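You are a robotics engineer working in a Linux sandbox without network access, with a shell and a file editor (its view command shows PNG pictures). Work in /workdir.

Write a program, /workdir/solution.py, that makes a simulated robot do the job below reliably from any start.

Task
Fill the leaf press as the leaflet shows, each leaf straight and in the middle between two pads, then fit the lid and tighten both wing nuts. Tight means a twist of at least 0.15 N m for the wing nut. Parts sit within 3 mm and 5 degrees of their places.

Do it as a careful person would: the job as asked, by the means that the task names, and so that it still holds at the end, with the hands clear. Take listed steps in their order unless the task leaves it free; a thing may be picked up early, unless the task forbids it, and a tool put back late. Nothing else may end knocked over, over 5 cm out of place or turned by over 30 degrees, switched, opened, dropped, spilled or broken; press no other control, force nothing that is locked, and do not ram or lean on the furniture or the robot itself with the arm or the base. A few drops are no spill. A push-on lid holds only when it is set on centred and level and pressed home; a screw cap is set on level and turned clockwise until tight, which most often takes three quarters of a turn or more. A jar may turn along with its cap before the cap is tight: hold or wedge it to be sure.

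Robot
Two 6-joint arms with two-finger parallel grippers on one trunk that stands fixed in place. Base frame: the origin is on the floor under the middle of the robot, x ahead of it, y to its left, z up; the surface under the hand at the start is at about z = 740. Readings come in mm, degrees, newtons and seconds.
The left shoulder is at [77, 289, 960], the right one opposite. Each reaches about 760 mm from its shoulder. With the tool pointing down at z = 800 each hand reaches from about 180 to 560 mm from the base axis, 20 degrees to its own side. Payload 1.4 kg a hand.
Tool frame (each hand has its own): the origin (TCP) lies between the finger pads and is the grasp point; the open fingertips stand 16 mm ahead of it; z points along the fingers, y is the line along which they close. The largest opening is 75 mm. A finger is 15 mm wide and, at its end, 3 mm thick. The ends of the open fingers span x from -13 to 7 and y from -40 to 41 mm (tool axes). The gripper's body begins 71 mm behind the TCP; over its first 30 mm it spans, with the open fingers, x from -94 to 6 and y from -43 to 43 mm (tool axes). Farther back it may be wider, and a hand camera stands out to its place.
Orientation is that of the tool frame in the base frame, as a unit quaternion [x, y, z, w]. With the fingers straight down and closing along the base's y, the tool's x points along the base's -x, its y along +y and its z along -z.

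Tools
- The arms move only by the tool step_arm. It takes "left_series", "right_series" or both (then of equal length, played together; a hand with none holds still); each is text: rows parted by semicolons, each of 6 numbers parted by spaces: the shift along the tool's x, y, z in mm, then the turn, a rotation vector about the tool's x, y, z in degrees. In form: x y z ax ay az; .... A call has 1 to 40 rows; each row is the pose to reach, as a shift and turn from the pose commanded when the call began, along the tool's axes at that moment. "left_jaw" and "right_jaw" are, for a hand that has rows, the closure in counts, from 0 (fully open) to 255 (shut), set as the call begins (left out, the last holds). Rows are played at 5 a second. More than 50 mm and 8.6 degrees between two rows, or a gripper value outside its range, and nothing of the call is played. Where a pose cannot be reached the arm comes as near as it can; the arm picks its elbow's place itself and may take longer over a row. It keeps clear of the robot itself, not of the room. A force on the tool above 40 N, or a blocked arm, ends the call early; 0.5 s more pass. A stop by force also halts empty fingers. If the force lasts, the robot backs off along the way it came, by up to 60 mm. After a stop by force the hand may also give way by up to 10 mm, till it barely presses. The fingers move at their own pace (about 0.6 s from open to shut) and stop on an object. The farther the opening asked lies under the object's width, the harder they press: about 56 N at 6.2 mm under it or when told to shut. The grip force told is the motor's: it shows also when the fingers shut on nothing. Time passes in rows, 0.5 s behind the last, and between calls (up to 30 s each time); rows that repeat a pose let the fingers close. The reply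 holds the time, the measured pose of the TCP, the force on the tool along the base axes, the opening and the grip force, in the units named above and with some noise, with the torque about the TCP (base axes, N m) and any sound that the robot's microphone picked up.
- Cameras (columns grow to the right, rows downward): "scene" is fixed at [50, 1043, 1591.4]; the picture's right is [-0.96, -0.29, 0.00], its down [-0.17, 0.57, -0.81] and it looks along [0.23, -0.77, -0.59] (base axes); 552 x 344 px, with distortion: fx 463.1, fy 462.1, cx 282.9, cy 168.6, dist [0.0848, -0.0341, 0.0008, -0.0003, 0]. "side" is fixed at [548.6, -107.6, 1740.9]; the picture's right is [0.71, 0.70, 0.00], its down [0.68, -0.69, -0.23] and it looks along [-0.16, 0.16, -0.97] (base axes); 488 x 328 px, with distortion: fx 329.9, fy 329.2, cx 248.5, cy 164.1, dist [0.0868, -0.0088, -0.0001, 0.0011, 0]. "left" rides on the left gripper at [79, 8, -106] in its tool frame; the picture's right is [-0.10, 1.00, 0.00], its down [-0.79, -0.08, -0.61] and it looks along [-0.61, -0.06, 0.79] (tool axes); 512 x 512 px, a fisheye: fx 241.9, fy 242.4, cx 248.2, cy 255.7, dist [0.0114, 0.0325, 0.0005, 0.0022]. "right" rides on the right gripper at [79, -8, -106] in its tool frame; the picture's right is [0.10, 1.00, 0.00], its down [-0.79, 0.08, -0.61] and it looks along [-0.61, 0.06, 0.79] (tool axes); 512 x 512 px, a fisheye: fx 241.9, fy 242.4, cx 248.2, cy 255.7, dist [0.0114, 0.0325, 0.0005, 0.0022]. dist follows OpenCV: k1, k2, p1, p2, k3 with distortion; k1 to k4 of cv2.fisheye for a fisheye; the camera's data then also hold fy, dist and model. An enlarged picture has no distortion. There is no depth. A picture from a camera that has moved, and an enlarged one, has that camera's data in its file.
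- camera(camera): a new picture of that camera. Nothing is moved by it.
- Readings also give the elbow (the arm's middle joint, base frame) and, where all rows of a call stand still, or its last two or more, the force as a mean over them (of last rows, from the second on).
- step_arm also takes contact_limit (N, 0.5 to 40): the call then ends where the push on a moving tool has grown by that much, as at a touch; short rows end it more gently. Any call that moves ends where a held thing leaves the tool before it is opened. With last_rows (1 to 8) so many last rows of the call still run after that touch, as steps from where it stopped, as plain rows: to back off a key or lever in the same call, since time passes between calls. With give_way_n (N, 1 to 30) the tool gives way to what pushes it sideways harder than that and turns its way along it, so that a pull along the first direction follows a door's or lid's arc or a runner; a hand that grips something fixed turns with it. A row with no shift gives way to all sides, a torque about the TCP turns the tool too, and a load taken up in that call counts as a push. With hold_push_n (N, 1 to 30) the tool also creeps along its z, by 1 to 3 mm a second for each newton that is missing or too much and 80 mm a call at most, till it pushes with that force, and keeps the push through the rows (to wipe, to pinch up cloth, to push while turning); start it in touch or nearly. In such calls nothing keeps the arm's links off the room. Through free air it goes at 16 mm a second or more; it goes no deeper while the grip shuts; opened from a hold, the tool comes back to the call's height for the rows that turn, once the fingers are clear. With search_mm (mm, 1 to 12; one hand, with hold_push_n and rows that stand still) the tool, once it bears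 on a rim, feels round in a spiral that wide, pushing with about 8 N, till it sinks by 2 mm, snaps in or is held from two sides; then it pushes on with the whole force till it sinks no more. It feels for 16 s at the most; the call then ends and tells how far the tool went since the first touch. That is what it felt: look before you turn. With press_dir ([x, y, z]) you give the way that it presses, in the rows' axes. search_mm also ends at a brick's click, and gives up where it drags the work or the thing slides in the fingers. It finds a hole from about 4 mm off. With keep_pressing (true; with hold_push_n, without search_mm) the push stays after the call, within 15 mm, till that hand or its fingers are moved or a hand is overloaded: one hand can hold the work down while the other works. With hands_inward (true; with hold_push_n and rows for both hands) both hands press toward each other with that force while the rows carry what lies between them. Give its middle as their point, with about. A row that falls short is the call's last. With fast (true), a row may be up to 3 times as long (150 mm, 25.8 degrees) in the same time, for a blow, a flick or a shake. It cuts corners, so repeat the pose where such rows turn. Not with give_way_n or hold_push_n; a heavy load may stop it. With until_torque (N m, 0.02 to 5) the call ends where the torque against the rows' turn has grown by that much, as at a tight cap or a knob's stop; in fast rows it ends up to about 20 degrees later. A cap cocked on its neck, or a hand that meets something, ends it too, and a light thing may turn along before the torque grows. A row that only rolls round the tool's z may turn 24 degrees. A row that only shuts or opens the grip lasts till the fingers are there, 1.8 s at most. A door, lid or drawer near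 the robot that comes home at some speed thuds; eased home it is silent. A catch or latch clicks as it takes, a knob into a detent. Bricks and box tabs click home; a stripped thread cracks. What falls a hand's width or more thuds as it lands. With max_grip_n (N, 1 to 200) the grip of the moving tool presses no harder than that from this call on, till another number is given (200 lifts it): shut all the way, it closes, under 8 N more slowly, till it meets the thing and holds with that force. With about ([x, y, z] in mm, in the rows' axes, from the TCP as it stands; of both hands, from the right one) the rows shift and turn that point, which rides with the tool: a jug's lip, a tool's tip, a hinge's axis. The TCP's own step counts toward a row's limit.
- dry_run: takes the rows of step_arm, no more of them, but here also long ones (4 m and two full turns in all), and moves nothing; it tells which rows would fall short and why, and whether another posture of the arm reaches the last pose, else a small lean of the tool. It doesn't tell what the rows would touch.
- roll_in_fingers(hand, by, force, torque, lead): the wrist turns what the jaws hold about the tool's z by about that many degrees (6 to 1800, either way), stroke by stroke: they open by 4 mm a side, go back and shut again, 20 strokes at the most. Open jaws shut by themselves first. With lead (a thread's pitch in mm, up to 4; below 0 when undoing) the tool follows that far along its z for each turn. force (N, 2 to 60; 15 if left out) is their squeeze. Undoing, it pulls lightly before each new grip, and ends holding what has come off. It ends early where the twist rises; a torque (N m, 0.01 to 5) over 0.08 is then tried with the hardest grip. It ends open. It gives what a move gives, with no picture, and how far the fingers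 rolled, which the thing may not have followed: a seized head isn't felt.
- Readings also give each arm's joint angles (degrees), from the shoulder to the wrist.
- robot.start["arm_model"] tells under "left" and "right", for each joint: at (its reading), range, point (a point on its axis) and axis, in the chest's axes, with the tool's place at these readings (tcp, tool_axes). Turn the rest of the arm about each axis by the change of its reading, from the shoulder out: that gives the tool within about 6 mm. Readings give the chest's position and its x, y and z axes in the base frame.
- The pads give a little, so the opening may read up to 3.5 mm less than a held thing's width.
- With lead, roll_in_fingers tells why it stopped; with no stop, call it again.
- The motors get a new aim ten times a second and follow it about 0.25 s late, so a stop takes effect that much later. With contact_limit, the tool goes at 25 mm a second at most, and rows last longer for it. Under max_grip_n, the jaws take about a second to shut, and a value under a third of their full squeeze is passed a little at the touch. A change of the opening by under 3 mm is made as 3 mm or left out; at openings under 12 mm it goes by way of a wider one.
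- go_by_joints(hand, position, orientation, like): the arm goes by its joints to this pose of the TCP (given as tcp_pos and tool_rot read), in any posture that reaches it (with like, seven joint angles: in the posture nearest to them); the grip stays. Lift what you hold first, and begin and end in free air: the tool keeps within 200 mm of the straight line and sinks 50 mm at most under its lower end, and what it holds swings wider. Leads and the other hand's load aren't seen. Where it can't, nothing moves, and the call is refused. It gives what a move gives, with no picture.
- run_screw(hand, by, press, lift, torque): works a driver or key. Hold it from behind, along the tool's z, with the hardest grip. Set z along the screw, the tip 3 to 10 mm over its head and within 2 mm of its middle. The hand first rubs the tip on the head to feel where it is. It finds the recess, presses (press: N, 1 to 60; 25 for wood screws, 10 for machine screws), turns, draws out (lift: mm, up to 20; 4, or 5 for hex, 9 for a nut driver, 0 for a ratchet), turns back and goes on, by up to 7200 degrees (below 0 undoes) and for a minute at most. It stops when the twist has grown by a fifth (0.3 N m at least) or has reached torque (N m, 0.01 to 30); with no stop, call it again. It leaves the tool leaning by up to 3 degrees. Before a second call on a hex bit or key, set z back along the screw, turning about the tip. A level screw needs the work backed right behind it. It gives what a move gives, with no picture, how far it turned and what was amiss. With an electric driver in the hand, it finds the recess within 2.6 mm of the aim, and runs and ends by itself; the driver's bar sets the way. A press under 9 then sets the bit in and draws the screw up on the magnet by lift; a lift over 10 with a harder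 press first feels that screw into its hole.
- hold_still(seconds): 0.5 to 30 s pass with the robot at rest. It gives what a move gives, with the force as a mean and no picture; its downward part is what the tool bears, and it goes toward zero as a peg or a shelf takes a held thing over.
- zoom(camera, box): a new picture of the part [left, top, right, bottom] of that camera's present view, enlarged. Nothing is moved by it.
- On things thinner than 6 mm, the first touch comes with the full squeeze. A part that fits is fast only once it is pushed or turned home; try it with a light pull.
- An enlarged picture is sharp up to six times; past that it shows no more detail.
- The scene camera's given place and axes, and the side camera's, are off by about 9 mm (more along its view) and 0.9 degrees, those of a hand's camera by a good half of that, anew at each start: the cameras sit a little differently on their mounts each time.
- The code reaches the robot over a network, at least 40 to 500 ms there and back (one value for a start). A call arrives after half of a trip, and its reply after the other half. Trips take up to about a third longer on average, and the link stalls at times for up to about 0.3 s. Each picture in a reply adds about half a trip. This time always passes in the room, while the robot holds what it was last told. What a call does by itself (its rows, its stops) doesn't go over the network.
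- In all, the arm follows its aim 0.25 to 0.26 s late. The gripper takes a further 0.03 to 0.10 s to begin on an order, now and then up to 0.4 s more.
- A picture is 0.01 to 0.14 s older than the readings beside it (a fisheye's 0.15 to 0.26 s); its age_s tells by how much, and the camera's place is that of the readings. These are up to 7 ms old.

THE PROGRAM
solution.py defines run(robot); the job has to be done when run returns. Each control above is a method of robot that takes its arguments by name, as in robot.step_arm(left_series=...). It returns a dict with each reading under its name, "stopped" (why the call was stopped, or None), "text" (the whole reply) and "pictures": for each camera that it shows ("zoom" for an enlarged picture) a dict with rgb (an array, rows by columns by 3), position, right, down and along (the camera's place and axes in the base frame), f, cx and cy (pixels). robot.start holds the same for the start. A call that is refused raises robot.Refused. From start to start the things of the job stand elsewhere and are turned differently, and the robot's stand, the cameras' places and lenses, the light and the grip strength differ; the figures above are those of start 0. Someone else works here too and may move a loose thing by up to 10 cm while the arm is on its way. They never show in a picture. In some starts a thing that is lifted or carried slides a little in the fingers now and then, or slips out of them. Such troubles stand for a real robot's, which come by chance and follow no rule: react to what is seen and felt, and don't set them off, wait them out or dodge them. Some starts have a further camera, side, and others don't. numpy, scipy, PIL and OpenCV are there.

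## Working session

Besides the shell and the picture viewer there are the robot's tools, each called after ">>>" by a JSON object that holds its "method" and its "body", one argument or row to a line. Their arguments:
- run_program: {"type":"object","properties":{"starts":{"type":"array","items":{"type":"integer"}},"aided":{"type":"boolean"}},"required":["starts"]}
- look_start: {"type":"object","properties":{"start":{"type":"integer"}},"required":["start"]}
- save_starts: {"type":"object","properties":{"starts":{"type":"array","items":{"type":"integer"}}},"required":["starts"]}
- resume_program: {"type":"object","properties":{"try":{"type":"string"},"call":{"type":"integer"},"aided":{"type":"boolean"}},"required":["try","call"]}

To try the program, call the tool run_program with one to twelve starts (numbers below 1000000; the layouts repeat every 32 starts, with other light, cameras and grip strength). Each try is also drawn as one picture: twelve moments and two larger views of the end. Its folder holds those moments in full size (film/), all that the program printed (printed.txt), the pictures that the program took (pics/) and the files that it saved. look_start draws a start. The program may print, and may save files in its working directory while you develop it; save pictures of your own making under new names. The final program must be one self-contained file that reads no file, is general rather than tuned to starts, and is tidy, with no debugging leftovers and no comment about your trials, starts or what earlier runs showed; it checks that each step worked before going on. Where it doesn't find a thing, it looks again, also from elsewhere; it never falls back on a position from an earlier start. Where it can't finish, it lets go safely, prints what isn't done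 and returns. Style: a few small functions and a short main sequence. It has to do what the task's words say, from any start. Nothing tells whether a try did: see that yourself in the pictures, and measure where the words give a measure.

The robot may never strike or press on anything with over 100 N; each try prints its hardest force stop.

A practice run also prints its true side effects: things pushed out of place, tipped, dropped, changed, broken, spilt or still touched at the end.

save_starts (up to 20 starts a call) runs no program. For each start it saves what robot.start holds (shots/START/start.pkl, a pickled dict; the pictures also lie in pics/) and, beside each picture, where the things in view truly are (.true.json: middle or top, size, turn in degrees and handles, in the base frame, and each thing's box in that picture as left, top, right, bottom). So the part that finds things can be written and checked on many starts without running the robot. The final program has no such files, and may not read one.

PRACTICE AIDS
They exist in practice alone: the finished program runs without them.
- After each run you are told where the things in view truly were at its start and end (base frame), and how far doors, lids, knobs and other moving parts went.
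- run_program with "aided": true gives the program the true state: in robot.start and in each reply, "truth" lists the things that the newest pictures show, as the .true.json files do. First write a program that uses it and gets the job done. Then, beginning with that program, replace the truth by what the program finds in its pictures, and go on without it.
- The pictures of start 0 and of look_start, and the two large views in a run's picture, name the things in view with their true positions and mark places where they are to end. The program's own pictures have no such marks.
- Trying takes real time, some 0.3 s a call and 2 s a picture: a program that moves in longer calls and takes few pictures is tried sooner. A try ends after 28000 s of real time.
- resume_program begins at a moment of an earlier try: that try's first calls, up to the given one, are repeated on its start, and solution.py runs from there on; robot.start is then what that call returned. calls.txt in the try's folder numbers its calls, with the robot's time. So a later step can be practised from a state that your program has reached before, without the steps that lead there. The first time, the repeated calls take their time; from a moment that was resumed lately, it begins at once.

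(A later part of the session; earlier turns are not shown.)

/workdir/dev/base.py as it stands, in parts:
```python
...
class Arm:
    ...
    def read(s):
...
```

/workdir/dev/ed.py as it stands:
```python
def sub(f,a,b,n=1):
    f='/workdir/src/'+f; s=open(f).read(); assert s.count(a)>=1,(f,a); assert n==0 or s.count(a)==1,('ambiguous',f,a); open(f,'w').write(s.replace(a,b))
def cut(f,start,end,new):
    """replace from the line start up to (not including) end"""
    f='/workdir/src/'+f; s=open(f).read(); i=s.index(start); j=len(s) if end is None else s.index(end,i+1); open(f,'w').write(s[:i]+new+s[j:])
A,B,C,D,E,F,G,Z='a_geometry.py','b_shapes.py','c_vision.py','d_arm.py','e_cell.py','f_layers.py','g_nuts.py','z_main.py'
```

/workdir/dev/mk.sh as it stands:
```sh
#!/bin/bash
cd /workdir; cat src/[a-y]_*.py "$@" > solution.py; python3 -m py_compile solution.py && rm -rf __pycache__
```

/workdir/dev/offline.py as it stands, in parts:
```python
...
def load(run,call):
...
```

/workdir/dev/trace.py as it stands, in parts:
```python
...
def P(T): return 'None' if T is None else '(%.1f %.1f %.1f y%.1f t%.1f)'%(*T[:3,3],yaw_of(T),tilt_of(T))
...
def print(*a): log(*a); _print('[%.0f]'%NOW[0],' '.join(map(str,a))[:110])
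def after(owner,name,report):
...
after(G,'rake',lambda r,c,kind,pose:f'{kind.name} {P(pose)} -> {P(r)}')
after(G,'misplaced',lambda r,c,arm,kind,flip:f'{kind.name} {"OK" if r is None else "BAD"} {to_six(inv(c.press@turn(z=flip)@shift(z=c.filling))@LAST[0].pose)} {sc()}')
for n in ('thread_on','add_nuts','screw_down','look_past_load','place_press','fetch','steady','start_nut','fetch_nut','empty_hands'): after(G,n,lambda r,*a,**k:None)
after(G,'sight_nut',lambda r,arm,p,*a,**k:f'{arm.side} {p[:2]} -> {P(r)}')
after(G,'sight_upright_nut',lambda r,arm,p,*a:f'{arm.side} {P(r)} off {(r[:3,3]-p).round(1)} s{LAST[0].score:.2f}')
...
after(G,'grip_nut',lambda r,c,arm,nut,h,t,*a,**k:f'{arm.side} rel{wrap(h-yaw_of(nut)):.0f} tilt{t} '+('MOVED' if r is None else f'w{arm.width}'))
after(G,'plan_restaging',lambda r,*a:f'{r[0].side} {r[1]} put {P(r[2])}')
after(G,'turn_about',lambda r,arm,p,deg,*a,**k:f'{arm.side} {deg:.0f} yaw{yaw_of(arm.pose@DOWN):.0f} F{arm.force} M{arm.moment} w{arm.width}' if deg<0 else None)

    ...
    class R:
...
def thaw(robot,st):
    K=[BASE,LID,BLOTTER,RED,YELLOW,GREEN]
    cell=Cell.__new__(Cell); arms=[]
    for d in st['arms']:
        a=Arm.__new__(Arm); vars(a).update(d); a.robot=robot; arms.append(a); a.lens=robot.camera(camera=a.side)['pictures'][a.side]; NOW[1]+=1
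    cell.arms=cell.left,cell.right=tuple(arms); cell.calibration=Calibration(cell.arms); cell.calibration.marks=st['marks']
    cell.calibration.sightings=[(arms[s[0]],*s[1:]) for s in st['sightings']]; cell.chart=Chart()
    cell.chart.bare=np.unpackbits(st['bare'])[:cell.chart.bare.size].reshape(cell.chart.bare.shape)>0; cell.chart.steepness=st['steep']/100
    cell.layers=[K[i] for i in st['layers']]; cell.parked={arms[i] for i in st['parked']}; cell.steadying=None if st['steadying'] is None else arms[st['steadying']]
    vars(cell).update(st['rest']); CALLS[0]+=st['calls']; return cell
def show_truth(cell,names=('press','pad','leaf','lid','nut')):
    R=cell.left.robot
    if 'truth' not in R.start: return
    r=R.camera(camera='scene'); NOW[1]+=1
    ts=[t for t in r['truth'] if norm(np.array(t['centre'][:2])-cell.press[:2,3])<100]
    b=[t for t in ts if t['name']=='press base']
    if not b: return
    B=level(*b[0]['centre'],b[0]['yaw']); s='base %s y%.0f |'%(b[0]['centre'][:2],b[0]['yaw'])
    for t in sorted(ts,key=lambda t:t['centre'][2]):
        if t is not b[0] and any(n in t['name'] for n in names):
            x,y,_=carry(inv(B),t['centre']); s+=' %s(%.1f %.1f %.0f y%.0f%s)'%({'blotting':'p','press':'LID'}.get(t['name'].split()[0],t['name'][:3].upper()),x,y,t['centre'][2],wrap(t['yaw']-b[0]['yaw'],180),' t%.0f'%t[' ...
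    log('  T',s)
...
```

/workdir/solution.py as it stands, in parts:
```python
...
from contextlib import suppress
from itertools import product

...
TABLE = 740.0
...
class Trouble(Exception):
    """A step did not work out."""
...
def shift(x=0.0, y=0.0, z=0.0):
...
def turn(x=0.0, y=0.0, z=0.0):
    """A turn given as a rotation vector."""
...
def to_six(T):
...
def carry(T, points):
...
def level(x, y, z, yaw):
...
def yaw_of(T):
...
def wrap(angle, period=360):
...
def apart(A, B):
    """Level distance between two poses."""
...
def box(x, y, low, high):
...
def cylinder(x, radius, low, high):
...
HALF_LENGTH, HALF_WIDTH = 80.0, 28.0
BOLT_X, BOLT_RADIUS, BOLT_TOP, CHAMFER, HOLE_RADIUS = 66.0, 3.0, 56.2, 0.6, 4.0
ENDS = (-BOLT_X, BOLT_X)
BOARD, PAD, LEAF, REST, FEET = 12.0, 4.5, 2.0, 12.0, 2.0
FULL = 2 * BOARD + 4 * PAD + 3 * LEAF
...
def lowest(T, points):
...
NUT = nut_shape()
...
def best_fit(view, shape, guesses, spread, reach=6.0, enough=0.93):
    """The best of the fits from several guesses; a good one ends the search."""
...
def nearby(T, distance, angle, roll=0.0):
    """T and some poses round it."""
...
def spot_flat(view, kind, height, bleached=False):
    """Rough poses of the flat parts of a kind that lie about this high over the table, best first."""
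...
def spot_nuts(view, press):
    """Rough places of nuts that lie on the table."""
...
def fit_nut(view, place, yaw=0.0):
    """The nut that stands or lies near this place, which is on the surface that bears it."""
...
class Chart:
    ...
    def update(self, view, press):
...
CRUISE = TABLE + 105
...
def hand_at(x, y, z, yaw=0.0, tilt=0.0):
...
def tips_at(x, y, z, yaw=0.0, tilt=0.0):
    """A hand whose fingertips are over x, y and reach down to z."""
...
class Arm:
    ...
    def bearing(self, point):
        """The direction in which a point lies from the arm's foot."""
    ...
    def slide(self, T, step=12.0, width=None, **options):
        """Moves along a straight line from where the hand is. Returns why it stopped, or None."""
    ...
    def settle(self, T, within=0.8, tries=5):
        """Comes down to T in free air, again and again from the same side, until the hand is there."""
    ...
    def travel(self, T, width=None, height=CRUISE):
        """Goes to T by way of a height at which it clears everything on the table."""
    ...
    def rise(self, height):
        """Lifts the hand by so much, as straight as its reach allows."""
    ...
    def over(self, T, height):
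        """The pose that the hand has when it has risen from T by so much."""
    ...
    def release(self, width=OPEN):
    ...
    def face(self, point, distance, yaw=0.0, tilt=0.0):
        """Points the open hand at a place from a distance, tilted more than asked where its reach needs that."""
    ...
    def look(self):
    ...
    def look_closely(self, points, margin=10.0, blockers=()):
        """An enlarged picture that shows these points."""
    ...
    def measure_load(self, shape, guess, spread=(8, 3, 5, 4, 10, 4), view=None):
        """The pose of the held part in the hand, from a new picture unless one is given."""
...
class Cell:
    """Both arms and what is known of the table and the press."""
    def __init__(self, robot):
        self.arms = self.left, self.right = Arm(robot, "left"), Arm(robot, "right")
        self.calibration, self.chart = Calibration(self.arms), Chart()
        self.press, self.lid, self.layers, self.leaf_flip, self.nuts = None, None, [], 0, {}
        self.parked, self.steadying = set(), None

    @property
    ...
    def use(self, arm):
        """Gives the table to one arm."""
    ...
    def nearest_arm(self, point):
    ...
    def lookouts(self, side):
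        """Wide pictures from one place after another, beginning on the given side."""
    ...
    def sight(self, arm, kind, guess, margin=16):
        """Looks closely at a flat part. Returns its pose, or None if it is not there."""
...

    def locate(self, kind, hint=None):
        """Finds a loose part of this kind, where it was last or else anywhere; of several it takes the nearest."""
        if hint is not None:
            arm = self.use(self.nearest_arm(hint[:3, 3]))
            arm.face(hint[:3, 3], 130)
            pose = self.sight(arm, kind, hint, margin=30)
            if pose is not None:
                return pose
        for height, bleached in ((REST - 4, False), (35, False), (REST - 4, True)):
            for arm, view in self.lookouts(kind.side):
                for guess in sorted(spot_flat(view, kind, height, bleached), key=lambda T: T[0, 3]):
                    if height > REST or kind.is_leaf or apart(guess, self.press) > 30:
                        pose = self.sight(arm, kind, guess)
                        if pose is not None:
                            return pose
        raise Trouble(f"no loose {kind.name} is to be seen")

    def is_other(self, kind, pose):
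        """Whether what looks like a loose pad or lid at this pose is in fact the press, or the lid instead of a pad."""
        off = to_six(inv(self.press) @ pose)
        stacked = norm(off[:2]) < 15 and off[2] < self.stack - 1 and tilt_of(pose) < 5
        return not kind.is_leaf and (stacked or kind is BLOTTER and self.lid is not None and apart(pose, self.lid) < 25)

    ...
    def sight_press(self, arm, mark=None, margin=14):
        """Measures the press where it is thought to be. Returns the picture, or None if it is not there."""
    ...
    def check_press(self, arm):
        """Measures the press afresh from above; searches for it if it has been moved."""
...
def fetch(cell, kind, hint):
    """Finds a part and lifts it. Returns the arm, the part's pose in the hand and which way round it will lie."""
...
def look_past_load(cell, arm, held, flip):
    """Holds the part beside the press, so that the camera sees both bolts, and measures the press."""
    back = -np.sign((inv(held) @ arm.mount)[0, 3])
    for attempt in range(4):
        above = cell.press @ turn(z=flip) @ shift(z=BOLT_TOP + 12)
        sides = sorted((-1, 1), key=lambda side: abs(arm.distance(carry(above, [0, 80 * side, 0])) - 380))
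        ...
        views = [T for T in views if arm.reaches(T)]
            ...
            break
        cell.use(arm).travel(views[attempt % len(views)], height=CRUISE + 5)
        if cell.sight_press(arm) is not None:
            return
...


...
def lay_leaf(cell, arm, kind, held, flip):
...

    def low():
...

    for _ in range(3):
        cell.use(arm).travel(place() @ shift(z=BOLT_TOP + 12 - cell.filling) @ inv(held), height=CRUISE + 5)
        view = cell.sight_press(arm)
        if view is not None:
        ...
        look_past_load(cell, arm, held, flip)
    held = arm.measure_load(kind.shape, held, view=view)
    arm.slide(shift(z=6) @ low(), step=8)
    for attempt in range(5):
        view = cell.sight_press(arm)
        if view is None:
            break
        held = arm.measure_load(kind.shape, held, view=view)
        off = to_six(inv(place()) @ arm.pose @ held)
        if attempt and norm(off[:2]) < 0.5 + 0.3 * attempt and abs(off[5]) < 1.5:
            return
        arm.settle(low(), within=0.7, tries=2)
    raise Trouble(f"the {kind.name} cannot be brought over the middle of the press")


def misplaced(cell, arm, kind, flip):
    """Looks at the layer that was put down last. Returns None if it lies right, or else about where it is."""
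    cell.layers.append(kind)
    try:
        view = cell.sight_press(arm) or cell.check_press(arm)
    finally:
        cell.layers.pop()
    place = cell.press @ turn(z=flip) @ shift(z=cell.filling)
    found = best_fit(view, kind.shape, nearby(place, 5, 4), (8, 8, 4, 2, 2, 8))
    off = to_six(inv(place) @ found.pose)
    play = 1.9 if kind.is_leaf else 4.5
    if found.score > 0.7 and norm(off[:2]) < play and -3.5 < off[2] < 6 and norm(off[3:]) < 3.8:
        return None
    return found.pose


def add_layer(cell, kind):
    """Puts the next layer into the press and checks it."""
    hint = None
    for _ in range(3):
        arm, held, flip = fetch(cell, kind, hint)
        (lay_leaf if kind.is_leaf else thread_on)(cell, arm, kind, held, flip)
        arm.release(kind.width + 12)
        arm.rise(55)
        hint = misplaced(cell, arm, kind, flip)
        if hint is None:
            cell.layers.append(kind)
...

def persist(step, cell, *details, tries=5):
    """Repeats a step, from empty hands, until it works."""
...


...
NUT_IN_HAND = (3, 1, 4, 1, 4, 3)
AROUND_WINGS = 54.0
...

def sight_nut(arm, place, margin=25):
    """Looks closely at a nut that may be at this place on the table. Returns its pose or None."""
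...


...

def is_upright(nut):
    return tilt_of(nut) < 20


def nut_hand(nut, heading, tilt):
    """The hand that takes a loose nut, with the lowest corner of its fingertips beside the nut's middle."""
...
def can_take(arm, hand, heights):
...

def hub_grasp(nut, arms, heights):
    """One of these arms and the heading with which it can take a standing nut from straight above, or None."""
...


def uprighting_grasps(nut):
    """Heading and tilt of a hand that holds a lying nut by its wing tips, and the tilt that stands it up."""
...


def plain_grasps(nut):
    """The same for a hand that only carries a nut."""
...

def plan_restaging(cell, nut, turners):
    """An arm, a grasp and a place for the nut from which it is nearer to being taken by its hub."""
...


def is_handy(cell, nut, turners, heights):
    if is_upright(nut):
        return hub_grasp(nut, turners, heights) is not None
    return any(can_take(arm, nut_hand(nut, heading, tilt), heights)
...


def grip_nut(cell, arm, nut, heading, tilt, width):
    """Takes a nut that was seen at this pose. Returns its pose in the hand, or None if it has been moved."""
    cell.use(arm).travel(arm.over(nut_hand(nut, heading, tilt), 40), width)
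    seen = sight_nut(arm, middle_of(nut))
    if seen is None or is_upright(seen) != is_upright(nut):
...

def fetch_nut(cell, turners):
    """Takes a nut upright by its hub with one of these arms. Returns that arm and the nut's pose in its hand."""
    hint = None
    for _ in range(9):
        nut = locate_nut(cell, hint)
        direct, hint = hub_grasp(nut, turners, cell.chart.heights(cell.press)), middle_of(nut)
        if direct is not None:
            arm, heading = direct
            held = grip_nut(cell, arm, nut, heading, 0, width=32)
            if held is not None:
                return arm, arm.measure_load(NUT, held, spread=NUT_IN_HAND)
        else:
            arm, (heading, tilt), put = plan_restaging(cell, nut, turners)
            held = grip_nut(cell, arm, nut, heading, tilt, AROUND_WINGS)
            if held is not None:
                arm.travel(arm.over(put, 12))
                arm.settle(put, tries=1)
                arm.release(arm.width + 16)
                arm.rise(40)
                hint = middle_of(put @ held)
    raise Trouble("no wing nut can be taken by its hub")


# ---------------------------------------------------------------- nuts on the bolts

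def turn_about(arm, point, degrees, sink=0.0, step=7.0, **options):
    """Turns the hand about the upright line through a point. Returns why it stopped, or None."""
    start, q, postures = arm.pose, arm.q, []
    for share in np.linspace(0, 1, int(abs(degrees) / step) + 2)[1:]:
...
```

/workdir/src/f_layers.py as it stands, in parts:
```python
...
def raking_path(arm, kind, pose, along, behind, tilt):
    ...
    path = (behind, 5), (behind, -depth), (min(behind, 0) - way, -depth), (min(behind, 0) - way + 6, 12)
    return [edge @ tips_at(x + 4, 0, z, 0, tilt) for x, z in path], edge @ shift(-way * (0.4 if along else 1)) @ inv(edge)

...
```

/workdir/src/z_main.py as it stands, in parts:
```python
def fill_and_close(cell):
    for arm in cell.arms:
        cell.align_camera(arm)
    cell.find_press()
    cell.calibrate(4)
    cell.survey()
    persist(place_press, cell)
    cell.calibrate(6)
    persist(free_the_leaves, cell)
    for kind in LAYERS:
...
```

```bash
cd /workdir && cat > /tmp/e2.py <<'EOF'
exec(open('/workdir/dev/ed.py').read())
sub(A,"from itertools import product","from itertools import islice, product")
# --- located parts never lie under the table
cut(E,"    def locate(self","    def is_other(",'''    def locate(self, kind, hint=None):
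        """Finds a loose part of this kind, where it was last or else anywhere; of several it takes the nearest."""
        for arm, guess, margin in self.candidates(kind, hint):
            pose = self.sight(arm, kind, guess, margin)
            if pose is not None:
                return shift(z=max(TABLE - lowest(pose, kind.corners * [1, 1, 0]), 0)) @ pose
        raise Trouble(f"no loose {kind.name} is to be seen")

    def candidates(self, kind, hint):
        """Places where such a part may lie, each with the arm whose camera is on it and a margin for the doubt."""
        if hint is not None:
            arm = self.use(self.nearest_arm(hint[:3, 3]))
            arm.face(hint[:3, 3], 130)
            yield arm, hint, 30
        for height, bleached in ((REST - 4, False), (35, False), (REST - 4, True)):
            for arm, view in self.lookouts(kind.side):
                for guess in sorted(spot_flat(view, kind, height, bleached), key=lambda T: T[0, 3]):
                    if height > REST or kind.is_leaf or apart(guess, self.press) > 30:
                        yield arm, guess, 16

''')
sub(E,"        self.parked, self.steadying = set(), None\n","        self.parked, self.steadying, self.misses = set(), None, 0\n")
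# --- leaves
cut(F,"    held = arm.measure_load(kind.shape, held, view=view)\n    arm.slide(shift(z=6) @ low()","def persist(",'''    held = arm.measure_load(kind.shape, held, view=view)
    arm.slide(shift(z=6) @ low(), step=8)
    for attempt in range(10):
        view = cell.sight_press(arm)
        held = arm.measure_load(kind.shape, held, view=view)
        off = to_six(inv(place()) @ arm.pose @ held)
        if view is not None and attempt and norm(off[:2]) < 0.45 + 0.11 * attempt and abs(off[5]) < 1.2:
            return
        if view is None and attempt > 2 and missed:
            break
        missed = view is None
        arm.settle(shift(z=6 * missed) @ low(), within=0.45, tries=3)
    raise Trouble(f"the {kind.name} cannot be brought over the middle of the press")


def let_down(arm, kind):
    """Lets a layer drop between barely opened fingers, which then nudge a leaf back into their middle."""
    width = arm.width
    for gap in (3.7, 0.5, 12) if kind.is_leaf else (5, 13):
        arm.release(width + gap)
    arm.rise(55)


def misplaced(cell, arm, kind, flip, play):
    """Looks at the layer that was put down last. Returns None if it lies right, or else about where it is."""
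    cell.layers.append(kind)
    try:
        view = cell.sight_press(arm) or cell.check_press(arm)
    finally:
        cell.layers.pop()
    place = cell.press @ turn(z=flip) @ shift(z=cell.filling)
    spread = (8, 8, 0.4, 0.5, 0.5, 8) if kind.is_leaf else (8, 8, 4, 2, 2, 8)
    found = best_fit(view, kind.shape, nearby(place, 5, 4), spread)
    off = to_six(inv(place) @ found.pose)
    if found.score > 0.7 and norm(off[:2]) < play and -3.5 < off[2] < 6 and norm(off[3:]) < 3.8:
        return None
    return found.pose


def add_layer(cell, kind):
    """Puts the next layer into the press and checks it."""
    hint = None
    for attempt in range(4):
        arm, held, flip = fetch(cell, kind, hint)
        (lay_leaf if kind.is_leaf else thread_on)(cell, arm, kind, held, flip)
        let_down(arm, kind)
        hint = misplaced(cell, arm, kind, flip, play=1.4 + 0.25 * attempt if kind.is_leaf else 4.5)
        if hint is None:
            cell.layers.append(kind)
            cell.leaf_flip = flip if kind.is_leaf else cell.leaf_flip
            return
    raise Trouble(f"the {kind.name} does not lie right")


''')
sub(F,"    arm.slide(shift(z=6) @ low(), step=8)\n","    arm.slide(shift(z=6) @ low(), step=8)\n    missed = False\n")
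sub(F,"        cell.use(arm).travel(views[attempt % len(views)], height=CRUISE + 5)\n","        view = views[attempt % len(views)]\n        cell.use(arm).travel(view, height=view[2, 3] + 12)\n")
sub(F,"        cell.use(arm).travel(place() @ shift(z=BOLT_TOP + 12 - cell.filling) @ inv(held), height=CRUISE + 5)\n",
      "        above = place() @ shift(z=BOLT_TOP + 12 - cell.filling) @ inv(held)\n        cell.use(arm).travel(above, height=above[2, 3] + 12)\n")
# --- nuts
cut(G,"def sight_nut(","def is_upright(",'''def sight_nut(cell, arm, place, margin=25):
    """Looks closely at a loose nut that may be at this place. Returns its pose or None."""
    hiding = [cylinder(end, 22, FULL, BOLT_TOP + 22) for end in cell.nuts]
    if place[2] < TABLE + FULL / 2:
        hiding.append(box(HALF_LENGTH + 2, HALF_WIDTH + 2, 0, FULL))
    view = arm.look_closely(place + box(20, 20, 0, 20), margin, [carry(cell.press, piece) for piece in hiding])
    found = fit_nut(view, place)
    on_bolt = min(apart(found.pose, cell.press @ shift(end)) for end in ENDS) < 5
    return found.pose if found.score > 0.75 and not on_bolt else None


def middle_of(nut):
    """The place under a nut on what bears it, which is the table or the lid."""
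    x, y, z = carry(nut, [0, 0, 10])
    return np.array([x, y, TABLE if z < TABLE + 35 else TABLE + FEET + FULL])


def nut_candidates(cell, hint):
    """Places where a loose nut may lie, each with the arm whose camera is on it and a margin for the doubt."""
    if hint is not None:
        arm = cell.use(cell.nearest_arm(hint))
        arm.face(hint, 110)
        yield arm, hint, 35
    for side in (0, 1):
        for arm, view in cell.lookouts(side):
            for place in spot_nuts(view, cell.press):
                yield arm, place, 25
        yield from nuts_by_press(cell)


def nuts_by_press(cell):
    """The same for a nut that has fallen on the lid or is hidden behind the press."""
    arm = cell.nearest_arm(cell.press[:3, 3])
    cell.check_press(arm)
    for x in (-40, 0, 40):
        yield arm, carry(cell.press, [x, 0, FULL]), 35
    for x, y in ((0, 70), (0, -70), (120, 0), (-120, 0)):
        beside = carry(cell.press, [x, y, 0])
        arm = cell.use(cell.nearest_arm(beside))
        arm.face(beside, 110, np.clip(wrap(yaw_of(cell.press @ level(0, 0, 0, 90 * bool(x))) - arm.bearing(beside), 180), -90, 90), -16)
        for place in spot_nuts(arm.look(), cell.press):
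            yield arm, place, 25


def locate_nut(cell, hint):
    for arm, place, margin in nut_candidates(cell, hint):
        nut = sight_nut(cell, arm, place, margin)
        if nut is not None:
            return nut
    raise Trouble("no loose wing nut is to be seen")


''')
cut(G,"def hub_grasp(","def uprighting_grasps(",'''def hub_grasps(nut, arms, heights):
    """Those of these arms, each with a heading, that can take a standing nut from straight above."""
    ways = product(arms, (yaw_of(nut), yaw_of(nut) + 180)) if is_upright(nut) else ()
    return [(arm, heading) for arm, heading in ways if can_take(arm, nut_hand(nut, heading, 0), heights)]


''')
cut(G,"def plan_restaging(","def is_handy(",'''def nut_plans(cell, nut, turners):
    """Ways to take a nut, the best first: arm, heading, tilt and the hand that puts it down again, if it has to.

    A nut is put down where one of the arms that are to turn it is nearer to taking it by its hub.
    """
    heights = cell.chart.heights(cell.press)
    for arm, heading in hub_grasps(nut, turners, heights):
        yield arm, heading, 0, None
    places = cell.chart.places(15, 15, [0], cell.press)
    reach = np.min([abs(norm(places[:, :2] - arm.pivots[0, :2], axis=1) - 380) for arm in turners], axis=0)
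    cost = np.maximum(reach, 50) + 0.15 * norm(places[:, :2] - nut[:2, 3], axis=1) - 3 * np.minimum(places[:, 3], 40)
    places = places[np.argsort(cost)][:400, :2]
    places = places[np.sort(np.unique(places // 40, axis=0, return_index=True)[1])]
    for (heading, tilt, put_tilt), arm in product(uprighting_grasps(nut) + plain_grasps(nut), cell.arms):
        hand = nut_hand(nut, heading, tilt)
        if not can_take(arm, hand, heights):
            continue
        for place, yaw in product(places, (0, -40, 40, -75, 75, -100, 100)):
            put = hand_at(*place, TABLE, arm.bearing(place) + yaw, put_tilt)
            put = shift(z=TABLE - 1.5 - lowest(put @ inv(hand) @ nut, NUT.points)) @ put
            then = put @ inv(hand) @ nut
            if tilt != put_tilt:
                then = level(*then[:2, 3], TABLE, yaw_of(then))
            if can_take(arm, put, heights) and is_handy(cell, then, turners, heights):
                yield arm, heading, tilt, put
                break


''')
sub(G,"return hub_grasp(nut, turners, heights) is not None","return bool(hub_grasps(nut, turners, heights))")
sub(G,"seen = sight_nut(arm, middle_of(nut))","seen = sight_nut(cell, arm, middle_of(nut))")
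cut(G,"def fetch_nut(","# ---------------------------------------------------------------- nuts on the bolts",'''def fetch_nut(cell, turners):
    """Takes a nut upright by its hub with one of these arms. Returns that arm and the nut's pose in its hand.

    Each way of taking it gets two chances before the next best one is tried.
    """
    hint = None
    for _ in range(9):
        nut = locate_nut(cell, hint)
        plans, hint = list(islice(nut_plans(cell, nut, turners), cell.misses // 2 + 1)), middle_of(nut)
        if not plans:
            raise Trouble("a wing nut lies where it cannot be taken")
        arm, heading, tilt, put = plans[-1]
        cell.misses += 1
        held = grip_nut(cell, arm, nut, heading, tilt, 32 if put is None else AROUND_WINGS)
        if held is None:
            continue
        cell.misses = 0
        if put is None:
            return arm, arm.measure_load(NUT, held, spread=NUT_IN_HAND)
        arm.travel(arm.over(put, 12))
        arm.settle(put, tries=1)
        arm.release(arm.width + 16)
        arm.rise(40)
        hint = middle_of(put @ held)
    raise Trouble("no wing nut can be taken by its hub")


''')
cut(Z,"    for arm in cell.arms:\n        cell.align","    persist(free_the",'''    for arm in cell.arms:
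        persist(Cell.align_camera, cell, arm)
    persist(Cell.find_press, cell, tries=2)
    persist(Cell.calibrate, cell, 4)
    persist(Cell.survey, cell)
    persist(place_press, cell)
    persist(Cell.calibrate, cell, 6)
''')
T='../dev/trace.py'
sub(T,"lambda r,c,arm,kind,flip:f'{kind.name} {\"OK\"","lambda r,c,arm,kind,flip,**k:f'{kind.name} {\"OK\"")
sub(T,"after(G,'sight_nut',lambda r,arm,p,*a,**k:","after(G,'sight_nut',lambda r,c,arm,p,*a,**k:")
sub(T,"after(G,'plan_restaging',lambda r,*a:f'{r[0].side} {r[1]} put {P(r[2])}')\n","")
sub(T,"    if 'truth' not in R.start: return\n","    if 'truth' not in R.start or not cell.layers: return\n")
sub(T,"vars(cell).update(st['rest']);","cell.misses=0; vars(cell).update(st['rest']);")
EOF
python3 /tmp/e2.py && dev/mk.sh src/z_main.py && python3 dev/names.py solution.py
```

```text
undefined set()
unused []
long [1270, 1645]
```

```bash
cd /workdir && cat > /tmp/e3.py <<'EOF'
exec(open('/workdir/dev/ed.py').read())
cut(G,"        yield from nuts_by_press(cell)","def locate_nut(",'''        arm = cell.nearest_arm(cell.press[:3, 3])
        cell.check_press(arm)
        for x in (-40, 0, 40):
            yield arm, carry(cell.press, [x, 0, FULL]), 35


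''')
sub(G,"Places where a loose nut may lie, each with the arm whose camera is on it and a margin for the doubt.","Places on the table and the lid where a loose nut may lie, each with an arm that sees it and a margin.")
cut(F,"    missed = False\n","    raise Trouble(f\"the {kind.name} cannot be brought",'''    for attempt in range(9):
        view = cell.sight_press(arm)
        held = arm.measure_load(kind.shape, held, view=view)
        off = to_six(inv(place()) @ arm.pose @ held)
        if view is not None and attempt and norm(off[:2]) < 0.45 + 0.12 * attempt and abs(off[5]) < 1.2:
            return
        arm.settle(low(), within=0.45, tries=3)
''')
sub(F,'''    return [edge @ tips_at(x + 4, 0, z, 0, tilt) for x, z in path], edge @ shift(-way * (0.4 if along else 1)) @ inv(edge)''',
'''    move = edge @ shift(-0.4 * way if along else -way) @ inv(edge)
    return [edge @ tips_at(x + 4, 0, z, 0, tilt) for x, z in path], move''')
EOF
python3 /tmp/e3.py && dev/mk.sh src/z_main.py && python3 dev/names.py solution.py && cat > /tmp/t.py <<'EOF'
exec(open('/workdir/dev/offline.py').read())
import time
c=load('025_start8',490); c.misses=0
for nut in (level(450,-200,740,30), level(560,150,740,10)@turn(x=116), c.press@level(10,0,48,40), c.press@level(10,0,56,40)@turn(x=116), c.press@level(108,0,-2,0), c.press@level(0,50,-2,90), c.press@level(0,-50,5,90)@turn(x=116)):
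    t=time.time()
    print(P(nut),middle_of(nut).round(),[(a.side,round(h),ti,P(p)) for a,h,ti,p in islice(nut_plans(c,nut,c.arms),3)],round(time.time()-t,1))
EOF
python3 /tmp/t.py; dev/mk.sh dev/trace.py src/z_main.py
```

```text
undefined set()
unused []
long []
(450.0 -200.0 740.0 y30.0 t0.0) [ 450. -200.  740.] [('right', 30, 0, 'None'), ('right', 30, 0, '(440.0 -280.0 757.0 y-177.0 t180.0)'), ('right', 120, 0, '(440.0 -280.0 757.0 y-177.0 t180.0)')] 0.2
(560.0 150.0 740.0 y10.0 t116.0) [562. 141. 740.] [('left', 100, 0, '(470.0 170.0 755.1 y-97.6 t180.0)'), ('left', 10, 20, '(470.0 170.0 756.1 y162.4 t160.0)'), ('left', 280, 20, '(470.0 170.0 756.1 y87.4 t160.0)')] 0.2
(364.8 23.9 790.5 y130.4 t0.0) [365.  24. 790.] [('left', 310, 0, 'None'), ('right', 130, 0, 'None'), ('right', 310, 0, 'None')] 0.0
(364.8 23.9 798.5 y130.4 t116.0) [372.  30. 790.] [('left', 40, -30, '(400.0 150.0 758.0 y116.2 t127.0)'), ('left', 310, 0, '(450.0 70.0 755.1 y149.4 t180.0)'), ('right', 310, 0, '(450.0 -90.0 755.1 y168.3 t180.0)')] 1.7
(364.2 121.9 740.5 y90.4 t0.0) [364. 122. 740.] [('left', 360, 20, '(360.0 160.0 758.0 y-105.0 t160.0)'), ('right', 360, 20, '(360.0 160.0 758.0 y-83.1 t160.0)'), ('left', 270, 35, '(360.0 150.0 757.4 y-166.6 t145.0)')] 0.2
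(314.9 13.6 740.5 y-179.6 t0.0) [315.  14. 740.] [('left', 0, 35, '(360.0 150.0 757.4 y-166.6 t145.0)'), ('right', 0, 35, '(360.0 150.0 757.4 y-163.7 t145.0)'), ('left', -22, 35, '(360.0 150.0 757.4 y153.4 t145.0)')] 0.1
(414.9 14.3 747.5 y-179.6 t116.0) [415.  23. 740.] [('left', -135, 35, '(450.0 120.0 755.5 y80.2 t145.0)'), ('right', 135, 35, '(450.0 -90.0 755.5 y-51.7 t145.0)')] 0.5
```

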